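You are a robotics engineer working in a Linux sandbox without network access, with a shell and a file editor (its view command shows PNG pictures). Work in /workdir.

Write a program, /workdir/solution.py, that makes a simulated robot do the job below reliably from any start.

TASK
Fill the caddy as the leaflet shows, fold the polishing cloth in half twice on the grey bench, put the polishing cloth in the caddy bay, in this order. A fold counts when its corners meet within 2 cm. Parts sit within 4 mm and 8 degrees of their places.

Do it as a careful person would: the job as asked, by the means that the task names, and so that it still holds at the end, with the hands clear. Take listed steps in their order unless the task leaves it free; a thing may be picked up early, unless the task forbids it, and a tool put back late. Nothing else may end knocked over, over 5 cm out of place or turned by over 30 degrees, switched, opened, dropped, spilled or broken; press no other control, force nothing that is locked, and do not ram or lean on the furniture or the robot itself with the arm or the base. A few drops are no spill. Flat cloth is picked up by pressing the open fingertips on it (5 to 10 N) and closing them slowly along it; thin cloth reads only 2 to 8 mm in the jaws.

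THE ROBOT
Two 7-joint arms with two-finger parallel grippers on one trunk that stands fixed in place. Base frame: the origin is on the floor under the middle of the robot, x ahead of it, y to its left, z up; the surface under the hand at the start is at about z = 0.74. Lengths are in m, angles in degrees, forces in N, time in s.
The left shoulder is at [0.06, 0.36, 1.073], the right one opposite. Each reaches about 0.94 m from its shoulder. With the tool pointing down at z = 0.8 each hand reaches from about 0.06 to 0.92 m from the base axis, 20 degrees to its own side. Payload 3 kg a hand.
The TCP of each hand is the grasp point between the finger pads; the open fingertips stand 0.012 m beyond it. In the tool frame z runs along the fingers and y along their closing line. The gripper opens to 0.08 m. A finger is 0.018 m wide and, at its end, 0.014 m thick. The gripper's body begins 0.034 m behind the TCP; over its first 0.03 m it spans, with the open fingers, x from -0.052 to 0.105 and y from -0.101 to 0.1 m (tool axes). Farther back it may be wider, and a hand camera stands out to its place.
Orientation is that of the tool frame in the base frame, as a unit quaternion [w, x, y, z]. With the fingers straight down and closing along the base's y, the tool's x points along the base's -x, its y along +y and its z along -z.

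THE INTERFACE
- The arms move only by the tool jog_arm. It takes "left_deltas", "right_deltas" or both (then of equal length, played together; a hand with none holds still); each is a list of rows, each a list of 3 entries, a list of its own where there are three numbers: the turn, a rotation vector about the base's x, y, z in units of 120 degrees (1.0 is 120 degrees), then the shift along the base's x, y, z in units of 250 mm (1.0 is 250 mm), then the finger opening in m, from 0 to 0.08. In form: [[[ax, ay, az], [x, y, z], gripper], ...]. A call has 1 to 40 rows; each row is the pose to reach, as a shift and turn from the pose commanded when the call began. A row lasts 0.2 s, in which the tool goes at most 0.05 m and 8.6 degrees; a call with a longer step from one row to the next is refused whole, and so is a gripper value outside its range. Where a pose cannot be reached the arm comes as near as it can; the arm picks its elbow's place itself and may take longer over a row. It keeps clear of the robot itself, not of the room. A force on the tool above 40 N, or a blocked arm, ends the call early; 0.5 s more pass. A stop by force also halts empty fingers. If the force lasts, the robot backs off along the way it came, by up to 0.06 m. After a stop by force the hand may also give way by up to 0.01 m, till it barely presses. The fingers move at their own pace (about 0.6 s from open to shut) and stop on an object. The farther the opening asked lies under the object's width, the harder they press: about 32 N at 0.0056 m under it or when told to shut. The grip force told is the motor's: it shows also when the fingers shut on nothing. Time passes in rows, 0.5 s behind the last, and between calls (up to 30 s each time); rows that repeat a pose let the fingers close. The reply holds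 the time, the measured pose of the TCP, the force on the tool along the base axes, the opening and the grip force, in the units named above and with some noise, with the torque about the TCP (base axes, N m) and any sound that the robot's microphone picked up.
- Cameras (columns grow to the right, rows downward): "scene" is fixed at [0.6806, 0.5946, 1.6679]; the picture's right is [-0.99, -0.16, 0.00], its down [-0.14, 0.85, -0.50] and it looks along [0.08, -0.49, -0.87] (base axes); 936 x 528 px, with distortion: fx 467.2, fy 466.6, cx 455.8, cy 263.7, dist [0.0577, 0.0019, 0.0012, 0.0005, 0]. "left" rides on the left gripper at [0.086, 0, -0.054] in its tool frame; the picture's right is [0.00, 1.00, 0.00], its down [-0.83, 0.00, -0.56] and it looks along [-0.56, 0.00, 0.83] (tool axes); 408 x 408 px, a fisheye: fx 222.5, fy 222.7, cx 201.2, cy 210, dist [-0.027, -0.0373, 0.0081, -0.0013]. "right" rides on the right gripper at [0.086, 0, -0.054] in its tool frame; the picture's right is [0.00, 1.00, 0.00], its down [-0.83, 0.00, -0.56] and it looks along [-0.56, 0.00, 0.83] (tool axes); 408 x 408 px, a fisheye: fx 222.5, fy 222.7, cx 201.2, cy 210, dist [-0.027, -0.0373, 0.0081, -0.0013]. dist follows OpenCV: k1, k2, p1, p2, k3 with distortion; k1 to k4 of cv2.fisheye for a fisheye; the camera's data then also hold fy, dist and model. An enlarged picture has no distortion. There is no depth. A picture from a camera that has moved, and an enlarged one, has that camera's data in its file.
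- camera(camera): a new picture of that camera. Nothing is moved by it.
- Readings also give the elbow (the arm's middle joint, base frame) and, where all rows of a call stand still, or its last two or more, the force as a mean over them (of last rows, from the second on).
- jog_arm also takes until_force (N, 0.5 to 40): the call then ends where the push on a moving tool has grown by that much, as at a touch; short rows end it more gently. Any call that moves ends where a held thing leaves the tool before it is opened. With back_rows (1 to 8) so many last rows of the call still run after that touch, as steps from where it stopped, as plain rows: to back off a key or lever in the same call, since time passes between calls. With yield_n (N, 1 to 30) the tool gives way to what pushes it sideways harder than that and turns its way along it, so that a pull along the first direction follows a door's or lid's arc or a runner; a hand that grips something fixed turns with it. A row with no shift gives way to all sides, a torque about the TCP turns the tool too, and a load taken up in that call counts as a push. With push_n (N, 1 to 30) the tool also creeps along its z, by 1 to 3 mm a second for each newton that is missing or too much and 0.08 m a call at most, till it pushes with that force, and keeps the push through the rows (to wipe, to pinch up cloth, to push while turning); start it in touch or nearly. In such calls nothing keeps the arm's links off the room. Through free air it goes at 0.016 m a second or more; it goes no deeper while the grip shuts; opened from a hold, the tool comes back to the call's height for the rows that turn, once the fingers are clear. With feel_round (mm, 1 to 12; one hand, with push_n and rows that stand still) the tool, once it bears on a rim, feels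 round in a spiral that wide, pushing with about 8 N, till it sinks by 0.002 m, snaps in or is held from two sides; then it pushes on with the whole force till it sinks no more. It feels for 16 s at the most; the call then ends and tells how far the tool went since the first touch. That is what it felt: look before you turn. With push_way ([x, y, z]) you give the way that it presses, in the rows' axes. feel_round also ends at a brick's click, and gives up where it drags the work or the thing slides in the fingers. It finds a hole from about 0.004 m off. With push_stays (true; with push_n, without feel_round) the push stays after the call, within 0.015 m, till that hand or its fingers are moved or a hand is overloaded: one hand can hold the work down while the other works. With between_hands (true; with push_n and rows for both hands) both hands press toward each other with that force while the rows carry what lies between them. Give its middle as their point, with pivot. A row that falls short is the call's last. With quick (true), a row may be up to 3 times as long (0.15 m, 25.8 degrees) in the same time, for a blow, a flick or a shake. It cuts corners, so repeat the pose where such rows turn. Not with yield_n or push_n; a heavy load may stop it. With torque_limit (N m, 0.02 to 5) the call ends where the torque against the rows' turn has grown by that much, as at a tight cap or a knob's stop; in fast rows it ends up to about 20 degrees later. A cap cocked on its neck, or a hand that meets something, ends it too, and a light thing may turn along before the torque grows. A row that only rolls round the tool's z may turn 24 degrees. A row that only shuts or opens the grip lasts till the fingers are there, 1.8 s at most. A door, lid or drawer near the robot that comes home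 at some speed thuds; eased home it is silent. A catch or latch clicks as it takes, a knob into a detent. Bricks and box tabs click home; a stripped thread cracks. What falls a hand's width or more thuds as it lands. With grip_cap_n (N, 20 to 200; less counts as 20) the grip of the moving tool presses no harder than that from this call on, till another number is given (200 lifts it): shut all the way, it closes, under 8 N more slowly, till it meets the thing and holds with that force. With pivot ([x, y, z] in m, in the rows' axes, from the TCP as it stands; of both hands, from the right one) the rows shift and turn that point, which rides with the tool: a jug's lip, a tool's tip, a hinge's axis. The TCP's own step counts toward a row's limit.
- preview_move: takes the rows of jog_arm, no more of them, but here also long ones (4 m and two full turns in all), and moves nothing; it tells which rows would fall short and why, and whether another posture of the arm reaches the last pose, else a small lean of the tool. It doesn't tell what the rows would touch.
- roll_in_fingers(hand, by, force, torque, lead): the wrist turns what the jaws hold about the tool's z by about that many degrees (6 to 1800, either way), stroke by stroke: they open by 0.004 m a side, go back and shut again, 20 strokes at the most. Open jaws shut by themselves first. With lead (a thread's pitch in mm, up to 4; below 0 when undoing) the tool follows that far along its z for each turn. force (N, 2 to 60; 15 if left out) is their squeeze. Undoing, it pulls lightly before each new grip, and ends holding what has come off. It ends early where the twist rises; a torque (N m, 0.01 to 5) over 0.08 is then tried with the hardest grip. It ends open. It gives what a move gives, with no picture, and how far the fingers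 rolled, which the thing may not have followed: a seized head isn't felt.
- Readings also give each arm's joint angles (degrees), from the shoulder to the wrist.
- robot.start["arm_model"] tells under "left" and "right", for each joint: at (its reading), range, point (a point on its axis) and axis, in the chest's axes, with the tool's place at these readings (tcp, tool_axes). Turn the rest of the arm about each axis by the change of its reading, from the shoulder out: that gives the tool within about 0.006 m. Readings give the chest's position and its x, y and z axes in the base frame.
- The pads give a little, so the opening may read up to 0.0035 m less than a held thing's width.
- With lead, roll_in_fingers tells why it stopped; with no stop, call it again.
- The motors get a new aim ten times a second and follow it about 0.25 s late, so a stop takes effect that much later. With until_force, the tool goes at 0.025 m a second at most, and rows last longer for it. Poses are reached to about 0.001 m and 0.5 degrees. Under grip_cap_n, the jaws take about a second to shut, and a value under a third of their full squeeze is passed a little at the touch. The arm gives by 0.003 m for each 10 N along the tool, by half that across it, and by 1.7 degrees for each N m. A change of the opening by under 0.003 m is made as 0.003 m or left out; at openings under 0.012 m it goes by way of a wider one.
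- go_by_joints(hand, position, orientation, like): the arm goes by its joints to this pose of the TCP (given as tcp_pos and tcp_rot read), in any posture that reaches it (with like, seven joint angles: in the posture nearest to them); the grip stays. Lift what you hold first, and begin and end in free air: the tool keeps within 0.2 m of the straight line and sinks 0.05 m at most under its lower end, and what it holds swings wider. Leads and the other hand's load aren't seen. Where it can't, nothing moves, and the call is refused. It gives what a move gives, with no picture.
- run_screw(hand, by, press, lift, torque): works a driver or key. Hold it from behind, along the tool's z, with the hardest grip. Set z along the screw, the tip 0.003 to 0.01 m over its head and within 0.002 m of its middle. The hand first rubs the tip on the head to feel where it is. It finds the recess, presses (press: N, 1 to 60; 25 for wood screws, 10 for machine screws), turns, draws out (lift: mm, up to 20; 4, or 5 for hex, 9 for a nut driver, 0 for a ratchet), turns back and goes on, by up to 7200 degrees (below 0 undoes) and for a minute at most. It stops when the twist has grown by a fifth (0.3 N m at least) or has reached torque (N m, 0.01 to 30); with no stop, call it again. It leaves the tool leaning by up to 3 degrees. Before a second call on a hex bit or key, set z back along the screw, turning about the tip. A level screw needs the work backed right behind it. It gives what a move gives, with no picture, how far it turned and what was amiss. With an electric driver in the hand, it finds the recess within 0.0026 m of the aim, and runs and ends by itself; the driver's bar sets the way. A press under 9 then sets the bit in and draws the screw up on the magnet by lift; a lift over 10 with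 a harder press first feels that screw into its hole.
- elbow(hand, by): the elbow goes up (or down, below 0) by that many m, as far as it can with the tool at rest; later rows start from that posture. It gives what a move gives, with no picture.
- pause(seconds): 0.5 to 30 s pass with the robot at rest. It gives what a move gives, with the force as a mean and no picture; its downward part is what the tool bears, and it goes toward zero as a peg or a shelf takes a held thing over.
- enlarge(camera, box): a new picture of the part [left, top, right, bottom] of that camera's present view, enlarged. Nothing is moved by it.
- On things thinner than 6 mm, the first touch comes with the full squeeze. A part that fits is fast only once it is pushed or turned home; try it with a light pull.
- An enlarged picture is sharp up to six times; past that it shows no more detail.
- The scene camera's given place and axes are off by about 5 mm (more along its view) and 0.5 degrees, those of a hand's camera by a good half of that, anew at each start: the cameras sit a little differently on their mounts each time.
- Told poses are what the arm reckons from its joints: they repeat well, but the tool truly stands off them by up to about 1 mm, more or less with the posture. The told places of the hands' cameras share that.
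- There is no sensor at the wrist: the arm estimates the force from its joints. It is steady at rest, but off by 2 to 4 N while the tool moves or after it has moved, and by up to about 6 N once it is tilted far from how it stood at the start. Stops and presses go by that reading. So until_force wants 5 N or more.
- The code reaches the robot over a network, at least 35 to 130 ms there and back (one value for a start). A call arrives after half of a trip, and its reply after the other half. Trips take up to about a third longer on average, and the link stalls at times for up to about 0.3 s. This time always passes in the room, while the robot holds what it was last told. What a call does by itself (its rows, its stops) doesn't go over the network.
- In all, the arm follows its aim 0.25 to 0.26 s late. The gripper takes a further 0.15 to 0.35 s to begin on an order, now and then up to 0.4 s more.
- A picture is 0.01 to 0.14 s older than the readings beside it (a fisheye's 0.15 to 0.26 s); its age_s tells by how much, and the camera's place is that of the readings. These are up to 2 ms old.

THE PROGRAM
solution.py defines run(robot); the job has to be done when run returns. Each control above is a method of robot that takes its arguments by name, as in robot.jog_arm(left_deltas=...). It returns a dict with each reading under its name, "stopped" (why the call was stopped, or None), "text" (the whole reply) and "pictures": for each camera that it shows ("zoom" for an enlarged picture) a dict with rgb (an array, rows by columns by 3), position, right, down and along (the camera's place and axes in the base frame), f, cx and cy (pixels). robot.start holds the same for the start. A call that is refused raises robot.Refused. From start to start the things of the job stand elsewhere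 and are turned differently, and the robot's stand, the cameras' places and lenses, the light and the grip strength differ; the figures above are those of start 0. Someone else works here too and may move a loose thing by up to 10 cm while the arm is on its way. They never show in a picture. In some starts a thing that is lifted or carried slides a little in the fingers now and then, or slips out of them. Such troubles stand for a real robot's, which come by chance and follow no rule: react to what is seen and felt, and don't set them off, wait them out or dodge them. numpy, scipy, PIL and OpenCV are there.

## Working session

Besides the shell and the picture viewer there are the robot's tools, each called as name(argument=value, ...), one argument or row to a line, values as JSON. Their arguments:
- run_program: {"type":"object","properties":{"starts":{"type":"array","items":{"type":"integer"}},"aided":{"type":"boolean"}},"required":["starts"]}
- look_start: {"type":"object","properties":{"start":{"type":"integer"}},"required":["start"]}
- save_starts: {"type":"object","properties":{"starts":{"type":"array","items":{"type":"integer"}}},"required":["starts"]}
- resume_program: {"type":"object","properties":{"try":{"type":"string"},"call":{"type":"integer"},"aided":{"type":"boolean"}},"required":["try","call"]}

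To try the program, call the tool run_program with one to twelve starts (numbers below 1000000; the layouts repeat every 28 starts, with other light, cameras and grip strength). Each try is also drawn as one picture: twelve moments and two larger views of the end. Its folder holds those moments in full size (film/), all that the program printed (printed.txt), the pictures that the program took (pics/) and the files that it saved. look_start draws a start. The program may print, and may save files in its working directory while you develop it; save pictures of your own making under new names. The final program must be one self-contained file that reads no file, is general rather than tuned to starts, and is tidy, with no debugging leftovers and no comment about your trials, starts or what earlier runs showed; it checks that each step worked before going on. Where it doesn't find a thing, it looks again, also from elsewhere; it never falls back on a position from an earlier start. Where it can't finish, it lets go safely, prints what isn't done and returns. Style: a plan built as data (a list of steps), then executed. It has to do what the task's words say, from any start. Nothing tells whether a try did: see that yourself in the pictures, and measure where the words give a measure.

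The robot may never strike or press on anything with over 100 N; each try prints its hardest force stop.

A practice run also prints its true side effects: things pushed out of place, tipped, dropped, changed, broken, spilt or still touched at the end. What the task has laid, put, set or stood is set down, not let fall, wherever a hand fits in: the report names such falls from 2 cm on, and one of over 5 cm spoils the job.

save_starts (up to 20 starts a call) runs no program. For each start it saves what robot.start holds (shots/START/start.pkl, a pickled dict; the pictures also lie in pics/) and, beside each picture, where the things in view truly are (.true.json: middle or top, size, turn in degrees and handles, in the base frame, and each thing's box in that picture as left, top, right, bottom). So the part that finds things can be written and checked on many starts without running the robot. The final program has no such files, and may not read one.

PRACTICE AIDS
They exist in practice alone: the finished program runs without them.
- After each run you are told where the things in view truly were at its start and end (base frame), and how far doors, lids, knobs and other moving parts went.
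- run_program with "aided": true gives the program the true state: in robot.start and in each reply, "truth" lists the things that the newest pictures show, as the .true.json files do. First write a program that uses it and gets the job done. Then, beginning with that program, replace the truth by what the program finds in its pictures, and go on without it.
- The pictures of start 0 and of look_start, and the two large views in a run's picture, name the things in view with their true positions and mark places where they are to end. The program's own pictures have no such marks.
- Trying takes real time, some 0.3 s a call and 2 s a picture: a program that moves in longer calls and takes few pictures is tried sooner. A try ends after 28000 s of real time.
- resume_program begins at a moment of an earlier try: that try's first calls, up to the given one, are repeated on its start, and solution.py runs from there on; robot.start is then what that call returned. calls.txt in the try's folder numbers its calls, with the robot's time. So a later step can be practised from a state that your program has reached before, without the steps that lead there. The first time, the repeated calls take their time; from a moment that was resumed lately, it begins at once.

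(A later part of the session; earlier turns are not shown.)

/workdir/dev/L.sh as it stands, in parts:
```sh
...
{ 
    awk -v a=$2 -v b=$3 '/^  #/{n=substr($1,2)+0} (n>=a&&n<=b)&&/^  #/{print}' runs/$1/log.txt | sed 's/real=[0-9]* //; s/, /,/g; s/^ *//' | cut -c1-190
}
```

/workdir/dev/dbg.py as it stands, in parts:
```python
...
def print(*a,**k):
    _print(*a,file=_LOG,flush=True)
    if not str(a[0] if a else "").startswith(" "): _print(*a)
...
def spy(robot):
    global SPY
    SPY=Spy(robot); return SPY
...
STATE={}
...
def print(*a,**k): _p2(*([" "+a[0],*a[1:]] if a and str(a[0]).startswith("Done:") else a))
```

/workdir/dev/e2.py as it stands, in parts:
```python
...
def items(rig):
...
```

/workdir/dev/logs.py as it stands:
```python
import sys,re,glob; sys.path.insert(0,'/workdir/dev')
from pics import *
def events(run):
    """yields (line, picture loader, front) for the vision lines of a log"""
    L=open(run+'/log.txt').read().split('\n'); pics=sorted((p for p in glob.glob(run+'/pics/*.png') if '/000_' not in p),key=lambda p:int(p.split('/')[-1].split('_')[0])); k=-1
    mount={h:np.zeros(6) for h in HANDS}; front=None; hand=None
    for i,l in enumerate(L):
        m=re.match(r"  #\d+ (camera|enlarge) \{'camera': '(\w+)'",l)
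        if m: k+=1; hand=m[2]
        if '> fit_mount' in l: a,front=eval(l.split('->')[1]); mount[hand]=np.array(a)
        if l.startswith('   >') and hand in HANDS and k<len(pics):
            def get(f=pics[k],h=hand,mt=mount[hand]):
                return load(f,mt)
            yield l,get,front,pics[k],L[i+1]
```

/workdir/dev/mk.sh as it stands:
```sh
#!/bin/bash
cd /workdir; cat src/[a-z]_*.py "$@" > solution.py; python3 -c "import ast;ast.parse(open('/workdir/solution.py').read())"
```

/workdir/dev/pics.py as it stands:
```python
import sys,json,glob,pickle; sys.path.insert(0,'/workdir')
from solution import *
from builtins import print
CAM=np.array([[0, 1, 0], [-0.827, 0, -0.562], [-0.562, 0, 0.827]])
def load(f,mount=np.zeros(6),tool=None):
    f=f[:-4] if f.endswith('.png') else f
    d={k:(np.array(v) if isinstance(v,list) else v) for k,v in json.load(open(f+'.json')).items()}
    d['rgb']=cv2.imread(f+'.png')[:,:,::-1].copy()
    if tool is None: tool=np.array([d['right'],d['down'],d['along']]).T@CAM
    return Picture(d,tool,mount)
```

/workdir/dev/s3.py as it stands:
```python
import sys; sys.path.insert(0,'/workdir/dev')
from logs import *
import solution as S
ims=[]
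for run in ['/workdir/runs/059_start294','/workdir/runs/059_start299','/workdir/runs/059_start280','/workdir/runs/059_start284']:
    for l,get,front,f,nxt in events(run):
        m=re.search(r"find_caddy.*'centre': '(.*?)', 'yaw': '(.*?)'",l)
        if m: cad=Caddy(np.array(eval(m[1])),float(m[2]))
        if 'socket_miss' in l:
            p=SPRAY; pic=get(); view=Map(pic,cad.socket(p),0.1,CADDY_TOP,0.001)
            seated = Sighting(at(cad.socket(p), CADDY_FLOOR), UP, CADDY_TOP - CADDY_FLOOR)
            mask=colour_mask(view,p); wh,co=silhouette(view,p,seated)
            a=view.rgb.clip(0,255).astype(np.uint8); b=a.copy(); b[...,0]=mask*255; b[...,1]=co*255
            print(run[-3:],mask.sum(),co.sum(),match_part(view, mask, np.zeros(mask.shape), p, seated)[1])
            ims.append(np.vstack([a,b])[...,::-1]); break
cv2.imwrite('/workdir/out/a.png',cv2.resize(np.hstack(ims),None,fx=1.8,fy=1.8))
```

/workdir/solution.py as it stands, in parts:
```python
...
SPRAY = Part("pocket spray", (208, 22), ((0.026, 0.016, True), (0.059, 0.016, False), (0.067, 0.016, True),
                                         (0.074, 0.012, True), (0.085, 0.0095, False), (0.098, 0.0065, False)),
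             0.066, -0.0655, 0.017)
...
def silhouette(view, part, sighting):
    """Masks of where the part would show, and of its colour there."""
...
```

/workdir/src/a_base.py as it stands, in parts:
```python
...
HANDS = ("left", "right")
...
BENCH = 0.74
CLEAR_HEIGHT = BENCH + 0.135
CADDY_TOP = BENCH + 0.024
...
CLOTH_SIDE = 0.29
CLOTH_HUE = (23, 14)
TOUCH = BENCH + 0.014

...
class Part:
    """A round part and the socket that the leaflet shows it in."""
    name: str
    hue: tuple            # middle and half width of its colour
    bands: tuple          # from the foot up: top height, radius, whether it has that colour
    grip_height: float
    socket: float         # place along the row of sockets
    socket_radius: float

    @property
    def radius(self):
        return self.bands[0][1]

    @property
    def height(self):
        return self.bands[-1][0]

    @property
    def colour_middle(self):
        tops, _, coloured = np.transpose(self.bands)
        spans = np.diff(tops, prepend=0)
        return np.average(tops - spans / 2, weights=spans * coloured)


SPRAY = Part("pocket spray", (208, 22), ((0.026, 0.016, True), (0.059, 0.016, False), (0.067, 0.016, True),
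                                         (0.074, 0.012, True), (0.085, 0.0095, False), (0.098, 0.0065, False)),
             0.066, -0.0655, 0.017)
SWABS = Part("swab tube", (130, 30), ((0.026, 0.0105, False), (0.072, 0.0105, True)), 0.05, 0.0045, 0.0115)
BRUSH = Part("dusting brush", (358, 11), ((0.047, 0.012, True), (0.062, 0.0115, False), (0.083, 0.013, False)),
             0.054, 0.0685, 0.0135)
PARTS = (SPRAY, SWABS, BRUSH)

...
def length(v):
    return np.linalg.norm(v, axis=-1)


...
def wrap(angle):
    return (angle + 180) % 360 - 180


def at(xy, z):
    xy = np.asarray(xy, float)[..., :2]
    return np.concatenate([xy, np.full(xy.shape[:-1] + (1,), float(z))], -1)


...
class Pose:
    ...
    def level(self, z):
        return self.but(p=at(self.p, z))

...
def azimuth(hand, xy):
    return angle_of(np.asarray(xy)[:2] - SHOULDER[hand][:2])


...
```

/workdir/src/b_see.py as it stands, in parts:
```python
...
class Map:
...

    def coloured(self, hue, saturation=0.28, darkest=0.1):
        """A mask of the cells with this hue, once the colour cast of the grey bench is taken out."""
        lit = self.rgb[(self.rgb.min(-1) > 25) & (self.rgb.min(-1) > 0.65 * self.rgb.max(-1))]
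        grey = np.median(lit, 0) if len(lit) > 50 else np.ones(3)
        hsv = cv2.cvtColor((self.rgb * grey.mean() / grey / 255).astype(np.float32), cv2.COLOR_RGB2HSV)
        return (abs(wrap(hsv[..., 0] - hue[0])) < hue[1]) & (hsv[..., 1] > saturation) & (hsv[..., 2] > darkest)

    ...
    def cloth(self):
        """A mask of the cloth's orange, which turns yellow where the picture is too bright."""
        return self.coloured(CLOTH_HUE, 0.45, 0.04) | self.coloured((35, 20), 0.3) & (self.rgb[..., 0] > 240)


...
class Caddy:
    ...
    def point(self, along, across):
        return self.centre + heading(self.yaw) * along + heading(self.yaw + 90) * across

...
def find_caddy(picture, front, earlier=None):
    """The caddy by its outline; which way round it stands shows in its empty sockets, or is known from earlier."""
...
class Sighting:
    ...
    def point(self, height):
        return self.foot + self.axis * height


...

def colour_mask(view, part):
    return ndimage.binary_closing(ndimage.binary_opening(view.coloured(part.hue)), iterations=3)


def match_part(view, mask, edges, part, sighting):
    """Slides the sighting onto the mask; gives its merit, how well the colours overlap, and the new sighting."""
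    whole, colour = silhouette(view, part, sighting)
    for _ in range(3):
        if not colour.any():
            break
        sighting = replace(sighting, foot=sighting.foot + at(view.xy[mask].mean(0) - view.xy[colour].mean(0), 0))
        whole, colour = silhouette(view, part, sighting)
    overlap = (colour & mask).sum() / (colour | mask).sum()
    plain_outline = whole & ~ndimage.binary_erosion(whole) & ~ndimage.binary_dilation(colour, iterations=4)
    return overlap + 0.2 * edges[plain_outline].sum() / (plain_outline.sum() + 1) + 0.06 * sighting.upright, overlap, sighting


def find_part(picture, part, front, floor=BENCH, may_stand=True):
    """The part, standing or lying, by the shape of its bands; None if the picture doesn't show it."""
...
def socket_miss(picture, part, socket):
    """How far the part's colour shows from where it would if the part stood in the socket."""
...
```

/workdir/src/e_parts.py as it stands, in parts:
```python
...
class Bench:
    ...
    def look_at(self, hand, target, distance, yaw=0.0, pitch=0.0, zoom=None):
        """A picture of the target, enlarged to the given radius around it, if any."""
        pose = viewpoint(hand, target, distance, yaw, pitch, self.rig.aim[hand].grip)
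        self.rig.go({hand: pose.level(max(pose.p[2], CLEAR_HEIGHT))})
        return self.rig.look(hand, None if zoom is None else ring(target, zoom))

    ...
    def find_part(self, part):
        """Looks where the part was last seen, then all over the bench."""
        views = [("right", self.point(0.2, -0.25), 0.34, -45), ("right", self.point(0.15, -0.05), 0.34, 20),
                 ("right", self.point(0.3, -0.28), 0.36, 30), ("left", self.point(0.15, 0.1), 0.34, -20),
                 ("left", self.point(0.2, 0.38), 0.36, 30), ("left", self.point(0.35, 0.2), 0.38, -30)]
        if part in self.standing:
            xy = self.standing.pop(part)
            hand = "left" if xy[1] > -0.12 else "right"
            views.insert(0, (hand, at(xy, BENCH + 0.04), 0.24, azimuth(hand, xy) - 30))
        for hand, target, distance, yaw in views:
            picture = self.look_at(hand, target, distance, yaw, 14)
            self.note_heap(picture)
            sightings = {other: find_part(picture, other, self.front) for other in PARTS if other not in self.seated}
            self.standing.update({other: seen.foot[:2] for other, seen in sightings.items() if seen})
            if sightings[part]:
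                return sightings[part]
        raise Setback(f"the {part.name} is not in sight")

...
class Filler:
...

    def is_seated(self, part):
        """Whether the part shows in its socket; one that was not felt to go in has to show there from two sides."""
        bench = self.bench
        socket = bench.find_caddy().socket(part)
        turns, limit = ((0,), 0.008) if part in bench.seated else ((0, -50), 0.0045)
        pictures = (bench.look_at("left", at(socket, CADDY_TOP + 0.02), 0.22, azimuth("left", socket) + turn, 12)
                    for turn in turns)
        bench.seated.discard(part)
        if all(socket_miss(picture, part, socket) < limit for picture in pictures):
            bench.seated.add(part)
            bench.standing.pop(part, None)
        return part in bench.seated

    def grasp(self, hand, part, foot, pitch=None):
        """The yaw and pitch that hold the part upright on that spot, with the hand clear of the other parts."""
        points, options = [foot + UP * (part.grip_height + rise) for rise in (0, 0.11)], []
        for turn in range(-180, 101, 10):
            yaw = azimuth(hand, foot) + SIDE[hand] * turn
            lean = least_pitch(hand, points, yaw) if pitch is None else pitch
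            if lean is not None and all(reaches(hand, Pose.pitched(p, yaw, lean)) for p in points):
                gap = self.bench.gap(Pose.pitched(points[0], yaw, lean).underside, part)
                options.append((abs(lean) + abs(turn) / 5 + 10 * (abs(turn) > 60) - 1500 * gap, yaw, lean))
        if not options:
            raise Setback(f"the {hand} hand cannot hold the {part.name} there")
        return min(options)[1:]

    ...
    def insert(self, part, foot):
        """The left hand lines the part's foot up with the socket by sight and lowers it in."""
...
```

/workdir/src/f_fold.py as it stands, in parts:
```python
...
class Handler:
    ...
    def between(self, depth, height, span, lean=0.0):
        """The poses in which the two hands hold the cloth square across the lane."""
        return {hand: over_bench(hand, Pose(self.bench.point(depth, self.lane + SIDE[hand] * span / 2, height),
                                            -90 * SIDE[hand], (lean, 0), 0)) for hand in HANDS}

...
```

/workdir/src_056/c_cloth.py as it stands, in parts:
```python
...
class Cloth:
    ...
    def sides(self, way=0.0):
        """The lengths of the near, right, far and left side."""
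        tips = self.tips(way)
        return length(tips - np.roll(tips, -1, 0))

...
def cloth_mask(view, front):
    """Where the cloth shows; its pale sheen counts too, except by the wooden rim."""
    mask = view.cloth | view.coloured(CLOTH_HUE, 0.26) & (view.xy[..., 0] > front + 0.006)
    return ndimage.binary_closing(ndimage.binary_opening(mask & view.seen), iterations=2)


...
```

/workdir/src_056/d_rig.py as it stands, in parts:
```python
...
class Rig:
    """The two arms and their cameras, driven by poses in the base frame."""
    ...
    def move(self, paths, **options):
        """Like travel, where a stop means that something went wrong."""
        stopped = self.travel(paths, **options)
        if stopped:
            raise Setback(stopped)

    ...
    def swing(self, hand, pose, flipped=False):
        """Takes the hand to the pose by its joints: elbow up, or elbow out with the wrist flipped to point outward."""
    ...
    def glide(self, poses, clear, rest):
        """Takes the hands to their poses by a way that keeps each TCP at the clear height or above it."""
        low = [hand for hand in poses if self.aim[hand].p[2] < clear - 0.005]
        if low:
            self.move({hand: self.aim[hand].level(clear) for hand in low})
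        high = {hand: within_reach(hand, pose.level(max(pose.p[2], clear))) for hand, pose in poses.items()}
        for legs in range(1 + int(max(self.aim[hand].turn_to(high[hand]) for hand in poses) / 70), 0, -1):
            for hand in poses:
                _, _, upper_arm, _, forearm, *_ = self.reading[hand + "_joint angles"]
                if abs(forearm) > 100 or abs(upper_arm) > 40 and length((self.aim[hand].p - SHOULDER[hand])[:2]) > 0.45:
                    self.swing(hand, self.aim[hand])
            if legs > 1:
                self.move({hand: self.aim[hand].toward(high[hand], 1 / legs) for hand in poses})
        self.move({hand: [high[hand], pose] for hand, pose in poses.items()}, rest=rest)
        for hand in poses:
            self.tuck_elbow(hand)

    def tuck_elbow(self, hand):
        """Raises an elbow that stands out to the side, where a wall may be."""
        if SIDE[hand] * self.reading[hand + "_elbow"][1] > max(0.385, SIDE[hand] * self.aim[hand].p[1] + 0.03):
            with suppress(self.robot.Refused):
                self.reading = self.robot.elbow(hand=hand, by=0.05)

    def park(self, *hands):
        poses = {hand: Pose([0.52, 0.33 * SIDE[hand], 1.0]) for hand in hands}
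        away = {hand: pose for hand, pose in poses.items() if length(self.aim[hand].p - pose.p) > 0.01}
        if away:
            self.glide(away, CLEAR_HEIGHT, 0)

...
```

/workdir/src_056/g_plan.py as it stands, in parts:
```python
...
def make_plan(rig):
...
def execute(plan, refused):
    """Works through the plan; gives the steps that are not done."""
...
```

```bash
cd /workdir; sed -n 80,88p runs/059_start294/calls.txt | cut -c1-300; grep -n "blocked" -B6 runs/059_start294/log.txt | grep -v "find_part" | cut -c1-170 | sed -n 8,40p; grep -h " r \[" runs/05[69]*/log.txt | grep -o "r \[[^]]*\] F[^]]*\] w[0-9.]* ey-0.4[0-9]" | awk '{print $NF}' | sort | uniq -c
```

```text
80 138.4 s jog_arm
81 138.5 s camera
82 141.5 s jog_arm
83 143.9 s jog_arm
84 144.8 s elbow
85 144.9 s camera
86 149.4 s jog_arm
87 151.2 s jog_arm
88 152.1 s elbow
126-  #95 t=163.8 real=209 n=6  r [0.4255, -0.1315, 0.9865] F[-0.4, -1.6, 0.3] w0.0797 ey-0.38  stops so far: 1
127-  #96 t=166.2 real=211 n=9  r [0.3887, -0.0842, 0.9863] F[-0.1, -2.7, 1.7] w0.0797 ey-0.39  stops so far: 1
128-  #97 elbow {'hand': 'right', 'by': 0.05}
129-  #98 camera {'camera': 'right'}
132:  #99 t=172.1 real=219 n=11  r [0.489, -0.2564, 0.9944] F[-0.5, -1.3, 1.1] w0.0797 ey-0.42 stopped in row 7 (right hand): the arm was blocked (forearm on something ou
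133:Trouble (stand the pocket spray in its socket): stopped in row 7 (right hand): the arm was blocked (forearm on something outside); the commanded pose is now the measu
--
147-  #108 t=186.9 real=241 n=6  r [0.4255, -0.1314, 0.9864] F[1.3, -1.5, 0.8] w0.0797 ey-0.38  hardest press of base, trunk or arm so far: 51 N stops so far: 2
148-  #109 t=189.2 real=243 n=9  r [0.3893, -0.0838, 0.9862] F[-0.1, -1.0, 0.3] w0.0797 ey-0.39  hardest press of base, trunk or arm so far: 51 N stops so far: 2
149-  #110 elbow {'hand': 'right', 'by': 0.05}
150-  #111 camera {'camera': 'right'}
153:  #112 t=195.0 real=254 n=11  r [0.4899, -0.2562, 0.994] F[0.2, 0.5, 0.4] w0.0797 ey-0.42 stopped in row 7 (right hand): the arm was blocked (forearm on something out
154:Trouble (stand the pocket spray in its socket): stopped in row 7 (right hand): the arm was blocked (forearm on something outside); the commanded pose is now the measu
--
168-  #121 t=209.4 real=278 n=6  r [0.4253, -0.1313, 0.9865] F[1.5, -2.0, 0.6] w0.0797 ey-0.38  hardest press of base, trunk or arm so far: 51 N stops so far: 3
169-  #122 t=211.8 real=280 n=9  r [0.3886, -0.0838, 0.9872] F[0.7, -1.7, 2.0] w0.0797 ey-0.39  hardest press of base, trunk or arm so far: 51 N stops so far: 3
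170-  #123 elbow {'hand': 'right', 'by': 0.05}
171-  #124 camera {'camera': 'right'}
174:  #125 t=217.4 real=291 n=11  r [0.4868, -0.2514, 0.993] F[0.1, 0.4, 2.2] w0.0797 ey-0.42 stopped in row 7 (right hand): the arm was blocked (forearm on something out
175:Trouble (stand the pocket spray in its socket): stopped in row 7 (right hand): the arm was blocked (forearm on something outside); the commanded pose is now the measu
--
189-  #134 t=231.8 real=310 n=6  r [0.4257, -0.1317, 0.9864] F[0.9, -1.3, 1.0] w0.0797 ey-0.38  hardest press of base, trunk or arm so far: 58 N stops so far: 4
190-  #135 t=234.2 real=311 n=9  r [0.3891, -0.0841, 0.9867] F[1.6, -1.1, 2.1] w0.0797 ey-0.39  hardest press of base, trunk or arm so far: 58 N stops so far: 4
191-  #136 elbow {'hand': 'right', 'by': 0.05}
192-  #137 camera {'camera': 'right'}
195:  #138 t=239.7 real=320 n=11  r [0.4876, -0.253, 0.9933] F[0.4, -0.2, -0.6] w0.0797 ey-0.42 stopped in row 7 (right hand): the arm was blocked (forearm on something o
196:Trouble (stand the pocket spray in its socket): stopped in row 7 (right hand): the arm was blocked (forearm on something outside); the commanded pose is now the measu
--
210-  #147 t=254.7 real=349 n=6  r [0.4254, -0.1316, 0.9864] F[1.4, -1.7, 1.0] w0.0797 ey-0.38  hardest press of base, trunk or arm so far: 58 N stops so far: 5
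211-  #148 t=257.1 real=352 n=9  r [0.3889, -0.0837, 0.9866] F[0.1, -0.8, -0.6] w0.0797 ey-0.39  hardest press of base, trunk or arm so far: 58 N stops so far: 5
212-  #149 elbow {'hand': 'right', 'by': 0.05}
213-  #150 camera {'camera': 'right'}
216:  #151 t=261.9 real=363 n=11  r [0.4782, -0.2356, 0.9963] F[0.0, 0.1, 1.2] w0.0797 ey-0.43 stopped in row 7 (right hand): the arm was blocked (forearm on something ou
     19 ey-0.40
      5 ey-0.41
     10 ey-0.42
      4 ey-0.43
      1 ey-0.44
      1 ey-0.45
```

```bash
cd /workdir; for r in runs/05[69]*; do awk -v r=$r '/ == /{st=$2} /r \[[^]]*\] F[^]]*\] w[0-9.]* ey-0.4[0-9]/{match($0,/r \[[^]]*\] F[^]]*\] w[0-9.]* ey-0.4[0-9]/); print r,st,$1,substr($0,RSTART,RLENGTH)}' $r/log.txt; done | grep -v start294 | sed 's/F\[[^]]*\]//' | cut -c10-; grep -h "elbow {" runs/059*/log.txt | awk '{print $4}' | sort | uniq -c; cat dev/kin.py | head -60
```

```text
start196 scoop #250 r [0.5696, -0.0525, 0.8749]  w0.0025 ey-0.40
start197 scoop #243 r [0.5458, -0.0772, 0.8754]  w0.0025 ey-0.42
start211 scoop #279 r [0.5695, -0.0639, 0.8742]  w0.0026 ey-0.41
start214 scoop #249 r [0.5571, -0.0526, 0.8747]  w0.0025 ey-0.41
start220 seat #40 r [0.6885, -0.2266, 0.8814]  w0.068 ey-0.40
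start220 scoop #292 r [0.5574, -0.0537, 0.8745]  w0.0027 ey-0.42
start280 seat #39 r [0.7386, -0.2267, 0.8805]  w0.068 ey-0.40
start280 scoop #252 r [0.5675, -0.0484, 0.8747]  w0.0024 ey-0.40
start281 scoop #261 r [0.552, -0.0762, 0.8751]  w0.0026 ey-0.41
start282 fold_once #223 r [0.5278, -0.1779, 0.7702]  w0.0024 ey-0.40
start282 fold_once #224 r [0.5281, -0.178, 0.7699]  w0.0123 ey-0.40
start282 fold_once #225 r [0.5533, -0.1778, 0.8176]  w0.0123 ey-0.40
start282 fold_once #229 r [0.5529, -0.178, 0.8728]  w0.0123 ey-0.40
start283 seat #41 r [0.5394, -0.2755, 0.8065]  w0.068 ey-0.40
start283 seat #42 r [0.5392, -0.2755, 0.8061]  w0.0308 ey-0.40
start284 seat #38 r [0.6379, -0.2771, 0.8809]  w0.0679 ey-0.43
start285 scoop #250 r [0.5565, -0.0509, 0.8751]  w0.0122 ey-0.41
start293 lay_out #183 r [0.7521, -0.2059, 0.8075]  w0.0356 ey-0.40
start293 lay_out #187 r [0.7513, -0.2056, 0.8749]  w0.0356 ey-0.40
start295 fold_once #237 r [0.7301, -0.204, 0.8325]  w0.0436 ey-0.40
start295 scoop #280 r [0.5688, -0.0646, 0.8752]  w0.0026 ey-0.41
start302 seat #113 r [0.3601, -0.2418, 0.9446]  w0.08 ey-0.45
start302 seat #121 r [0.4002, -0.2483, 0.9092]  w0.0226 ey-0.44
start302 seat #126 r [0.5196, -0.3298, 1.0005]  w0.0795 ey-0.43
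     23 'left',
     32 'right',
import sys,pickle; sys.path.insert(0,'/workdir')
from solution import *
from builtins import print
S=pickle.load(open('/workdir/shots/0/start.pkl','rb')); M=S['arm_model']; O=np.array([0,0,1.0728])
def fk(hand,q):
    m=M[hand]; R=np.eye(3); t=np.zeros(3); pts=[]
    for p,ax,a0,a in zip(np.array(m['point']),np.array(m['axis']),m['at'],q):
        pts.append(R@p+t); r=Rotation.from_rotvec(ax*(a-a0),degrees=True).as_matrix(); t=t+R@(p-r@p); R=R@r
    return R@np.array(m['tcp'])+t+O, R@np.array(m['tool_axes']).T, np.array(pts)+O
def ik(hand,pose,q3,q0=None):
    az=azimuth(hand,pose.p); s=SIDE[hand]
    q0=np.array([-s*az,30,q3,130,0,20,s*(pose.yaw-az)]) if q0 is None else q0
    def f(q):
        p,R,_=fk(hand,q); return np.r_[(p-pose.p)*1000,Rotation.from_matrix(R@pose.axes.T).as_rotvec(degrees=True)*3,q[2]-q3]
    r=least_squares(f,q0); return r.x,np.abs(r.fun).max()
def margin(hand,q): r=np.array(M[hand]['range']); return np.minimum(q-r[:,0],r[:,1]-q)
def scan(hand,pose,rng=range(-60,61,15)):
    for q3 in rng:
        q,e=ik(hand,pose,q3); m=margin(hand,q)
        print("  ",q.round().astype(int).tolist(),"err",round(e,1),"margin",round(m.min()),"j",m.argmin()+1,"elbow",fk(hand,q)[2][3].round(2).tolist())
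if __name__=="__main__":
  for F,lean in ((0.2814,29),(0.3814,35)):
    for hand,y in (("left",0.033),("right",-0.071)):
        print(F,hand); scan(hand,Handler.facing_away(hand,[F-0.015,y,0.75],lean,10),range(-60,61,20))
```

```bash
cd /workdir; python3 - <<'P'
import sys; sys.path.insert(0,'dev'); from ed import *
sub('a_base.py','CLOTH_HUE = (23, 14)\n','')
sub('a_base.py','    hue: tuple            # middle and half width of its colour','    colour: tuple         # hue, its spread and the least saturation')
between('a_base.py','SPRAY = Part(','PARTS = (','''SPRAY = Part("pocket spray", (208, 22, 0.42),
             ((0.026, 0.016, True), (0.059, 0.016, False), (0.067, 0.016, True), (0.074, 0.012, True),
              (0.085, 0.0095, False), (0.098, 0.0065, False)), 0.066, -0.0655, 0.017)
SWABS = Part("swab tube", (130, 30, 0.27), ((0.026, 0.0105, False), (0.072, 0.0105, True)), 0.05, 0.0045, 0.0115)
BRUSH = Part("dusting brush", (358, 11, 0.3),
             ((0.047, 0.012, True), (0.062, 0.0115, False), (0.083, 0.013, False)), 0.054, 0.0685, 0.0135)
''')
sub('a_base.py','TOUCH = BENCH + 0.014','CLOTH_HUE = (23, 14)\nTOUCH = BENCH + 0.014')
sub('b_see.py','def coloured(self, hue, saturation=0.28, darkest=0.1):','def coloured(self, hue, spread, saturation, darkest=0.1):')
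sub('b_see.py','(abs(wrap(hsv[..., 0] - hue[0])) < hue[1])','(abs(wrap(hsv[..., 0] - hue)) < spread)')
sub('b_see.py','self.coloured(CLOTH_HUE, 0.45, 0.04) | self.coloured((35, 20), 0.3)','self.coloured(*CLOTH_HUE, 0.45, 0.04) | self.coloured(35, 20, 0.3)')
sub('b_see.py','coloured(part.hue)','coloured(*part.colour)',0)
sub('c_cloth.py','view.coloured(CLOTH_HUE, 0.26)','view.coloured(*CLOTH_HUE, 0.26)')
between('e_parts.py','    def is_seated(','    def grasp(','''    def is_seated(self, part):
        """Whether the part shows in its socket; one that was not felt to go in has to show there from two sides."""
        bench = self.bench
        socket = bench.find_caddy().socket(part)
        needed, limit = (1, 0.008) if part in bench.seated else (2, 0.0045)
        bench.seated.discard(part)
        for turn in (0, -50, 30)[:4 - needed]:
            picture = bench.look_at("left", at(socket, CADDY_TOP + 0.02), 0.22, azimuth("left", socket) + turn, 12)
            needed -= socket_miss(picture, part, socket) < limit
            if not needed:
                bench.seated.add(part)
                bench.standing.pop(part, None)
                return True
        return False

''')
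sub('e_parts.py','''("right", self.point(0.2, -0.25), 0.34, -45), ("right", self.point(0.15, -0.05), 0.34, 20),
                 ("right", self.point(0.3, -0.28), 0.36, 30), ("left", self.point(0.15, 0.1), 0.34, -20),''','''("right", self.point(0.2, -0.25), 0.34, -45), ("right", self.point(0.3, -0.28), 0.36, -5),
                 ("right", self.point(0.15, -0.05), 0.34, 20), ("left", self.point(0.15, 0.1), 0.34, -20),''')
sub('d_rig.py','''        for legs in range(1 + int(max(self.aim[hand].turn_to''','''        if "right" in poses:
            self.spare_wall(high["right"])
        for legs in range(1 + int(max(self.aim[hand].turn_to''')
sub('d_rig.py','''    def tuck_elbow(self, hand):''','''    def spare_wall(self, goal):
        """Takes the empty right hand outward by its joints where rows would swing its elbow against the side wall."""
        now = self.aim["right"]
        if now.grip > 0 and self.reading["right_elbow"][1] < -0.37 and goal.p[1] < min(-0.15, now.p[1] - 0.05):
            now, goal = (pose.level(max(pose.p[2], CLEAR_HEIGHT + 0.06)) for pose in (now, goal))
            self.move({"right": now})
            self.swing("right", goal)

    def tuck_elbow(self, hand):''')
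P
cat > dev/t11.py <<'P'
def run(robot):
    rig=Rig(spy(robot)); plan=make_plan(rig); execute(plan[:1],robot.Refused); b=STATE["Bench"]; b.find_caddy()
    ghost=Part("ghost",(290,5,0.9),SWABS.bands,0.05,0,0.01); global PARTS; PARTS=PARTS+(ghost,)
    for k in range(2):
        try: b.find_part(ghost)
        except Setback as e: print(e)
        rig.park(*HANDS)
    print("calls",SPY.n)
P
sed -i 's/ey{r\[h+.\_elbow.\]\[1\]:.2f}"/ey{r[h+'"'"'_elbow'"'"'][1]:.2f} q3 {r[h+'"'"'_joint angles'"'"'][2]:.0f}"/' dev/dbg.py; grep -o "ey{.*for h in hs" dev/dbg.py; dev/mk.sh; cd /tmp; sed -i 's/p.hue\[/p.colour[/g' /workdir/dev/s4.py; python3 /workdir/dev/s3.py; cat /workdir/dev/v2.py | head -40
```

```text
ey{r[h+'_elbow'][1]:.2f} q3 {r[h+'_joint angles'][2]:.0f}" for h in hs
294 1087 1122 0.7641434262948207
299 1014 1105 0.6922462030375699
280 868 1121 0.6591666666666667
284 958 1116 0.8055555555555556
import sys,pickle,json,time; sys.path.insert(0,'/workdir')
from solution import *
d=pickle.load(open('shots/0/start.pkl','rb')); lens=d['pictures']['left']
AX=np.array([[0, 1, 0], [-0.827, 0, -0.562], [-0.562, 0, 0.827]])
def pic(pose,m=np.zeros(6)):
    return Picture({**lens,**dict(zip(("right","down","along"),AX@pose.axes.T),position=pose.p+pose.axes@CAMERA_IN_TOOL)},pose.axes,m)
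def moved(p,pts,m):
    eye=p.eye+p.tool@m[:3]; rays=Rotation.from_rotvec(p.tool@m[3:]).apply(pts-p.eye); return cast(eye,eye+rays,BENCH)
def evaluate(views):
    J=[];nz=[]
    H=np.diag([1]+[1/0.003**2]*3+[1/0.005**2]*3)
    for a,z,yaw,pitch in views:
        P=Pose.pitched([a,0,z],yaw,pitch); p=pic(P); pts=np.array([[0,y,BENCH] for y in np.arange(-0.3,0.3,0.016)]); pts=pts[p.shows(pts)]
        if len(pts)<3: print('none',a,z,yaw,pitch); continue
        J=np.column_stack([-np.ones(len(pts))]+[(moved(p,pts,np.eye(6)[k]*1e-5)-pts[:,:2])[:,0]/1e-5 for k in range(6)])
        y=pts[:,1]-p.eye[1]; C=0.0005**2*(np.eye(len(pts))+1)+0.0015**2*np.outer(y,y)
        H+=J.T@np.linalg.solve(C,J)
    S=np.linalg.inv(H); out=[]
    for dist,yaw,pitch in ((0.36,0,-15),(0.2,0,0)):
        p=pic(viewpoint('left',[0.5,0.2,BENCH],dist,yaw,pitch)); 
        for q in ([0.5,0.2],[0.64,0.34] if dist>.3 else [0.55,0.25]):
            pts=at([q],BENCH); G=np.array([(moved(p,pts,np.eye(6)[k]*1e-5)-pts[:,:2])[0]/1e-5 for k in range(6)]).T
            out.append(np.sqrt(np.diag(G@S[1:,1:]@G.T)))
    return (np.sqrt(np.diag(S))*1000).round(1),(np.array(out)*1000).round(1).tolist()
print(evaluate([]))
print(evaluate([(0.08,1.02,0,-15),(0.08,0.87,0,-15),(0.0,0.87,0,0),(0.0,0.87,-90,-10),(0.12,0.87,-90,-10),(0.05,1.02,-90,-10),(0.05,0.87,-150,0)]))
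print(evaluate([(0.08,1.02,0,-15),(0.1,0.87,0,-20),(0.0,0.87,0,0),(-0.03,0.87,-90,-10),(0.14,0.87,-90,-10),(0.05,1.02,-90,-10)]))
print(evaluate([(0.08,1.05,0,-15),(0.1,0.87,0,-20),(0.0,0.87,-90,-10),(0.14,0.87,-90,-10),(0.05,1.05,-90,-10),(0.02,0.87,-180,0)]))
print(evaluate([(0.08,1.05,0,-15),(0.1,0.87,0,-20),(0.0,0.87,-90,-10),(0.14,0.87,-90,-10),(0.02,0.87,-180,0)]))
print(evaluate([(0.08,1.05,0,-15),(0.1,0.87,0,-20),(0.0,0.87,-60,-10),(0.14,0.87,-100,-10),(0.0,1.0,-120,0),(0.02,0.87,-180,0)]))
print(evaluate([(0.08,1.05,0,-15),(0.06,0.87,40,-15),(0.0,0.87,-60,-10),(0.14,0.87,-100,-10),(0.0,1.0,-120,0),(0.02,0.87,-180,0)]))
```

```bash
cd /workdir; cat > dev/s5.py <<'P'
import sys; sys.path.insert(0,'/workdir/dev')
from logs import *
from collections import defaultdict
R=defaultdict(list)
for run in sorted(glob.glob('/workdir/runs/05[679]_start*'))[int(sys.argv[1])::2]:
    n=0
    for l,get,front,f,nxt in events(run):
        m=re.search(r"find_part (\w+ \w+) .*'foot': '(.*?)', 'axis': '(.*?)'.*TRUE (\[.*?\]) tilt (\d+)",l)
        if m and (m[1]=='pocket spray' or int(m[5])>20):
            n+=1
            if n>12: break
            p=next(p for p in PARTS if p.name in l); s=Sighting(np.array(eval(m[2])),np.array(eval(m[3]))); T=np.array(eval(m[4]))
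            new=find_part(get(),p,front); e0=length(s.point(p.height/2)-T); e1=length(new.point(p.height/2)-T) if new else 1
            R[p.name,int(m[5])>20].append((e0,e1))
            if e1>e0+0.004: print(f[14:],p.name,m[5],round(e0,3),round(e1,3))
for k,v in R.items(): v=np.array(v); print(k,len(v),np.median(v,0).round(4),(v>0.008).sum(0))
P
cd /tmp; (python3 /workdir/dev/s5.py 0 & python3 /workdir/dev/s5.py 1; wait); cd /workdir; dev/mk.sh dev/dbg.py dev/t11.py
```

```text
057_start225/pics/075_right.png pocket spray 90 0.005 1
057_start228/pics/070_right.png pocket spray 89 0.004 1
057_start243/pics/114_right.png pocket spray 0 0.09 1
('pocket spray', False) 75 [0.0016 0.0017] [1 1]
('swab tube', True) 4 [0.0013 0.0013] [0 0]
('pocket spray', True) 5 [0.0048 0.0756] [2 4]
057_start227/pics/112_right.png pocket spray 0 0.081 1
057_start233/pics/111_right.png pocket spray 90 0.058 1
057_start233/pics/125_right.png pocket spray 90 0.058 1
057_start233/pics/139_right.png pocket spray 90 0.061 1
057_start239/pics/073_right.png pocket spray 0 0.001 1
057_start239/pics/140_left.png pocket spray 90 0.005 1
057_start246/pics/069_right.png pocket spray 0 0.002 1
057_start250/pics/070_right.png pocket spray 0 0.003 1
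('pocket spray', False) 81 [0.0016 0.0017] [1 4]
('swab tube', True) 19 [0.0018 0.0018] [2 2]
('pocket spray', True) 6 [0.0529 1.    ] [4 5]
```

run_program(
  starts=[294,302,280],
  aided=true,
)

```text
start 294: the program ran to its end; ended at 118 s after 65 calls; force stops 0; side effects: none; picture: runs/060_start294/film.png
truly, at the start (base frame, m): care caddy middle [0.676, 0.477, 0.752], turned 87.0 degrees; pocket spray middle [0.538, -0.225, 0.789], turned -90.0 degrees; swab tube middle [0.632, -0.201, 0.776], turned -89.0 degrees; dusting brush middle [0.451, -0.209, 0.781], turned -101.0 degrees; polishing cloth middle [0.541, 0.036, 0.755], its own corners [[0.573, 0.102, 0.746], [0.51, 0.059, 0.741], [0.499, -0.083, 0.741], [0.645, 0.063, 0.741]], 25% lying open; grey bench top [0.738, 0.125, 0.74], turned -90.0 degrees; caddy bay top [0.704, 0.476, 0.744], turned 87.0 degrees
truly, at the end (base frame, m): care caddy middle [0.676, 0.477, 0.752], turned 87.0 degrees; pocket spray middle [0.538, -0.225, 0.789], turned -90.0 degrees; swab tube middle [0.632, -0.201, 0.776], turned -89.0 degrees; dusting brush middle [0.451, -0.209, 0.781], turned -101.0 degrees; polishing cloth middle [0.541, 0.036, 0.755], its own corners [[0.573, 0.102, 0.746], [0.51, 0.059, 0.741], [0.499, -0.083, 0.741], [0.645, 0.063, 0.741]], 25% lying open; grey bench top [0.738, 0.125, 0.74], turned -90.0 degrees; caddy bay top [0.704, 0.476, 0.744], turned 87.0 degrees
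the ghost is not in sight
the ghost is not in sight
calls 65

start 302: the program ran to its end; ended at 119 s after 65 calls; force stops 0; side effects: none; picture: runs/060_start302/film.png
truly, at the start (base frame, m): care caddy middle [0.601, 0.253, 0.752], turned 5.0 degrees; pocket spray middle [0.488, -0.275, 0.789], turned -90.0 degrees; swab tube middle [0.578, -0.275, 0.776], turned -90.0 degrees; dusting brush middle [0.4, -0.246, 0.781], turned -101.0 degrees; polishing cloth middle [0.491, -0.014, 0.755], its own corners [[0.523, 0.052, 0.746], [0.46, 0.009, 0.741], [0.449, -0.133, 0.741], [0.595, 0.013, 0.741]], 25% lying open; grey bench top [0.688, 0.075, 0.74], turned -90.0 degrees; caddy bay top [0.603, 0.225, 0.744], turned 5.0 degrees; care caddy leaflet middle [0.893, 0.155, 0.873], turned -81.0 degrees
truly, at the end (base frame, m): care caddy middle [0.601, 0.253, 0.752], turned 5.0 degrees; pocket spray middle [0.488, -0.275, 0.789], turned -90.0 degrees; swab tube middle [0.578, -0.275, 0.776], turned -90.0 degrees; dusting brush middle [0.4, -0.246, 0.781], turned -101.0 degrees; polishing cloth middle [0.491, -0.014, 0.755], its own corners [[0.523, 0.052, 0.746], [0.46, 0.009, 0.741], [0.449, -0.133, 0.741], [0.595, 0.013, 0.741]], 25% lying open; grey bench top [0.688, 0.075, 0.74], turned -90.0 degrees; caddy bay top [0.603, 0.225, 0.744], turned 5.0 degrees; care caddy leaflet middle [0.893, 0.155, 0.873], turned -81.0 degrees
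the ghost is not in sight
the ghost is not in sight
calls 65

start 280: the program ran to its end; ended at 125 s after 67 calls; force stops 0; side effects: none; picture: runs/060_start280/film.png
truly, at the start (base frame, m): care caddy middle [0.741, 0.37, 0.752], turned -88.0 degrees; pocket spray middle [0.738, -0.225, 0.789], turned -90.0 degrees; swab tube middle [0.83, -0.212, 0.776], turned -110.0 degrees; dusting brush middle [0.634, -0.246, 0.781], turned -89.0 degrees; polishing cloth middle [0.741, 0.036, 0.755], its own corners [[0.773, 0.102, 0.746], [0.71, 0.059, 0.741], [0.699, -0.083, 0.741], [0.845, 0.063, 0.741]], 25% lying open; grey bench top [0.938, 0.125, 0.74], turned -90.0 degrees; caddy bay top [0.713, 0.369, 0.744], turned -88.0 degrees
truly, at the end (base frame, m): care caddy middle [0.741, 0.37, 0.752], turned -88.0 degrees; pocket spray middle [0.738, -0.225, 0.789], turned -90.0 degrees; swab tube middle [0.83, -0.212, 0.776], turned -110.0 degrees; dusting brush middle [0.634, -0.246, 0.781], turned -89.0 degrees; polishing cloth middle [0.741, 0.036, 0.755], its own corners [[0.773, 0.102, 0.746], [0.71, 0.059, 0.741], [0.699, -0.083, 0.741], [0.845, 0.063, 0.741]], 25% lying open; grey bench top [0.938, 0.125, 0.74], turned -90.0 degrees; caddy bay top [0.713, 0.369, 0.744], turned -88.0 degrees
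the ghost is not in sight
the ghost is not in sight
calls 67
```

```bash
cd /workdir; python3 - <<'P'
import sys; sys.path.insert(0,'dev'); from ed import *
sub('a_base.py','    colour: tuple         # hue, its spread and the least saturation','    hue: tuple            # middle and half width of its colour')
sub('a_base.py','(208, 22, 0.42)','(208, 22)'); sub('a_base.py','(130, 30, 0.27)','(130, 30)'); sub('a_base.py','(358, 11, 0.3)','(358, 11)')
sub('b_see.py','wide.coloured(*part.colour)','wide.coloured(*part.hue, 0.36)')
between('b_see.py','def colour_mask(','def match_part(','''def colour_mask(view, part):
    """Where the part's colour shows; a faint shade counts only beside a strong one."""
    near = ndimage.binary_dilation(ndimage.binary_opening(view.coloured(*part.hue, 0.4)), iterations=5)
    return ndimage.binary_closing(ndimage.binary_opening(view.coloured(*part.hue, 0.28) & near), iterations=3)


''')
P
sed -i "s/if m and (m\[1\]=='pocket spray' or int(m\[5\])>20):/if m:/; s/if n>12/if n>25/" dev/s5.py; dev/mk.sh; cd /tmp; python3 /workdir/dev/s3.py; (python3 /workdir/dev/s5.py 0 & python3 /workdir/dev/s5.py 1; wait); cd /workdir; for s in 294 302 280; do grep " r \[\|joints right\|elbow\|leant\|blocked" runs/060_start$s/log.txt | sed 's/F\[[^]]*\]//; s/t=.*n=//; s/w0.0[0-9]*//' | cut -c1-150 | sed -n '9,24p'; echo; done
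```

```text
294 1294 1122 0.7519884309472162
299 1196 1105 0.7091454272863568
280 1075 1121 0.7113884555382215
284 1178 1116 0.8150197628458498
('pocket spray', False) 75 [0.0016 0.0015] [1 1]
('swab tube', False) 115 [0.0021 0.0023] [5 5]
('dusting brush', False) 130 [0.0023 0.0024] [2 2]
('swab tube', True) 4 [0.0013 0.0012] [0 0]
('pocket spray', True) 5 [0.0048 0.0047] [2 2]
057_start233/pics/111_right.png pocket spray 90 0.058 1
057_start233/pics/125_right.png pocket spray 90 0.058 0.073
057_start239/pics/073_right.png pocket spray 0 0.001 1
057_start239/pics/140_left.png pocket spray 90 0.005 1
057_start246/pics/069_right.png pocket spray 0 0.002 1
057_start250/pics/070_right.png pocket spray 0 0.003 1
057_start250/pics/112_left.png swab tube 0 0.003 1
('pocket spray', False) 81 [0.0016 0.0017] [1 4]
('swab tube', False) 130 [0.0016 0.0018] [2 3]
('dusting brush', False) 130 [0.0024 0.0023] [1 1]
('swab tube', True) 14 [0.0017 0.0017] [2 2]
('pocket spray', True) 5 [0.0477 0.0734] [3 4]
  #16 8  r [0.4176, -0.13, 0.9168]   ey-0.32 q3 23 
  #17 8  r [0.4691, -0.2311, 0.9585]   ey-0.33 q3 19 
  #18 9  r [0.5207, -0.3302, 0.9996]   ey-0.34 q3 16 
  #36 11  r [0.4619, -0.1803, 0.9865]   ey-0.30 q3 40 
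  #38 10  r [0.5214, -0.2707, 1.0027]   ey-0.33 q3 19 
  #40 9  r [0.3883, -0.0839, 0.9865]   ey-0.33 q3 30 
  #42 8  r [0.5199, -0.3305, 1.0]   ey-0.35 q3 8 
  #51 11  r [0.4616, -0.1799, 0.9862]   ey-0.31 q3 35 
  #53 10  r [0.5215, -0.2708, 1.0027]   ey-0.34 q3 15 
  #55 9  r [0.389, -0.0842, 0.9865]   ey-0.34 q3 26 
  #57 8  r [0.5198, -0.3309, 0.9997]   ey-0.35 q3 4 

  #16 8  r [0.3755, -0.1304, 0.9166]   ey-0.32 q3 27 
  #17 8  r [0.4477, -0.2307, 0.9587]   ey-0.32 q3 26 
  #18 9  r [0.5202, -0.3304, 0.9999]   ey-0.34 q3 24 
  #36 11  r [0.4122, -0.1802, 0.9867]   ey-0.27 q3 50 
  #38 10  r [0.4722, -0.2707, 1.0024]   ey-0.31 q3 26 
  #40 9  r [0.339, -0.0838, 0.9866]   ey-0.33 q3 38 
  #42 9  r [0.5201, -0.3305, 0.9999]   ey-0.34 q3 16 
  #51 11  r [0.412, -0.18, 0.9867]   ey-0.29 q3 43 
  #53 10  r [0.4723, -0.2702, 1.0028]   ey-0.33 q3 19 
  #55 9  r [0.3388, -0.0841, 0.9866]   ey-0.35 q3 31 
  #57 9  r [0.5202, -0.3305, 1.0002]   ey-0.35 q3 7 

  #16 8  r [0.5456, -0.1309, 0.9166]   ey-0.34 q3 33 
  #17 8  r [0.533, -0.2303, 0.9584]   ey-0.34 q3 27 
  #18 9  r [0.5203, -0.3301, 1.0002]   ey-0.34 q3 22 
  #36 11  r [0.6621, -0.1803, 0.9862]   ey-0.34 q3 29 
  #38 10  r [0.7219, -0.2708, 1.0025]   ey-0.39 q3 34 
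  #39 elbow {'hand': 'right', 'by': 0.05}
  #41 9  r [0.5888, -0.0838, 0.986]   ey-0.32 q3 24 
  #43 8  r [0.52, -0.3299, 1.0]   ey-0.35 q3 12 
  #50 elbow {'hand': 'left', 'by': 0.05}
  #53 11  r [0.6616, -0.1802, 0.986]   ey-0.33 q3 17 
  #55 10  r [0.722, -0.2708, 1.0027]   ey-0.37 q3 24 
  #57 9  r [0.5886, -0.0847, 0.9865]   ey-0.33 q3 34 
  #59 8  r [0.52, -0.3311, 1.0001]   ey-0.34 q3 22 
```

```bash
cd /workdir; python3 - <<'P'
import cv2,numpy as np
fs=['057_start239/pics/073_right','057_start246/pics/069_right','057_start239/pics/140_left','057_start250/pics/112_left']
cv2.imwrite('out/a.png',np.hstack([cv2.imread(f'runs/{f}.png') for f in fs]))
P
cat > /tmp/s6.py <<'P'
import sys; sys.path.insert(0,'/workdir/dev')
from logs import *
import solution as S
mp=S.match_part; O=[]
def g(*a):
    r=mp(*a); O.append(r[1]); return r
S.match_part=g
for k,p in (('057_start239/pics/073_right',SPRAY),('057_start246/pics/069_right',SPRAY),('057_start239/pics/140_left',SPRAY),('057_start250/pics/112_left',SWABS)):
    for l,get,front,f,nxt in events('/workdir/runs/'+k.split('/')[0]):
        if k in f and p.name in l: O.clear(); find_part(get(),p,front); print(k,len(O),max(O,default=0))
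P
cd /tmp; python3 s6.py
```

```text
057_start239/pics/073_right 61 0.5912698412698413
057_start246/pics/069_right 61 0.4994606256742179
057_start239/pics/140_left 122 0.6003201707577375
057_start250/pics/112_left 61 0.5991217063989962
```

View /workdir/out/a.png

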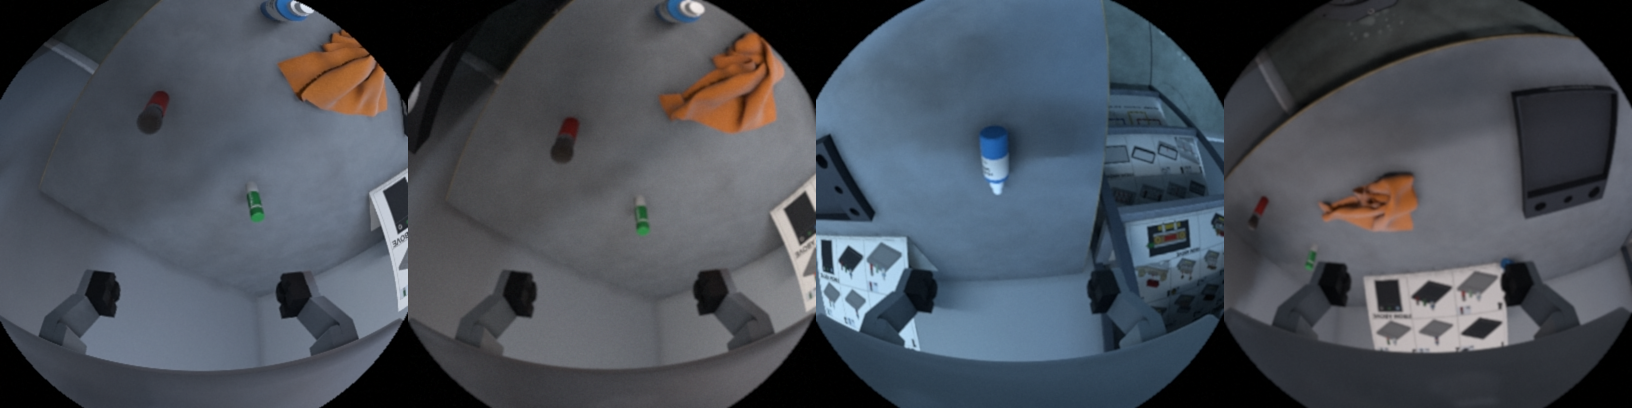

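```bash
cat > /tmp/s7.py <<'P'
import sys; sys.path.insert(0,'/workdir/dev')
from logs import *
import solution as S
mp=S.match_part; O=[]
def g(view,mask,e,p,s):
    r=mp(view,mask,e,p,s); O.append((r[0],r[1],r[2],view,mask)); return r
S.match_part=g; ims=[]
for run in sorted(glob.glob('/workdir/runs/05[0-9]_start*'))+sorted(glob.glob('/workdir/runs/04[0-9]_start*')):
  try:
    for l,get,front,f,nxt in events(run):
        m=re.search(r"find_part pocket spray .*TRUE (\[.*?\]) tilt (\d+)",l)
        if m and int(m[2])>60 and len(ims)<24:
            T=np.array(eval(m[1])); pic=get()
            if length(pic.eye-T)>0.42: continue
            O.clear(); find_part(pic,SPRAY,front); 
            c=[o for o in O if length(o[2].foot-T)<0.1]
            if not c: continue
            _,ov,s,view,mask=max(c,key=lambda o:o[0]); wh,co=silhouette(view,SPRAY,s)
            a=view.rgb.clip(0,255).astype(np.uint8); b=a.copy(); b[...,0]=mask*255; b[...,1]=co*255
            im=np.ascontiguousarray(np.vstack([a[30:170,30:170],b[30:170,30:170]])[...,::-1]); cv2.putText(im,f"{ov:.2f} {1000*length(s.point(.049)-T):.0f}",(2,14),0,0.5,(0,255,255)); ims.append(im)
  except Exception as e: pass
ims+= [ims[0]*0]*(-len(ims)%12)
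cv2.imwrite('/workdir/out/a.png',np.vstack([np.hstack(ims[i:i+12]) for i in range(0,len(ims),12)]))
P
cd /workdir; dev/mk.sh; cd /tmp; python3 s7.py
```

```text
(no output)
```

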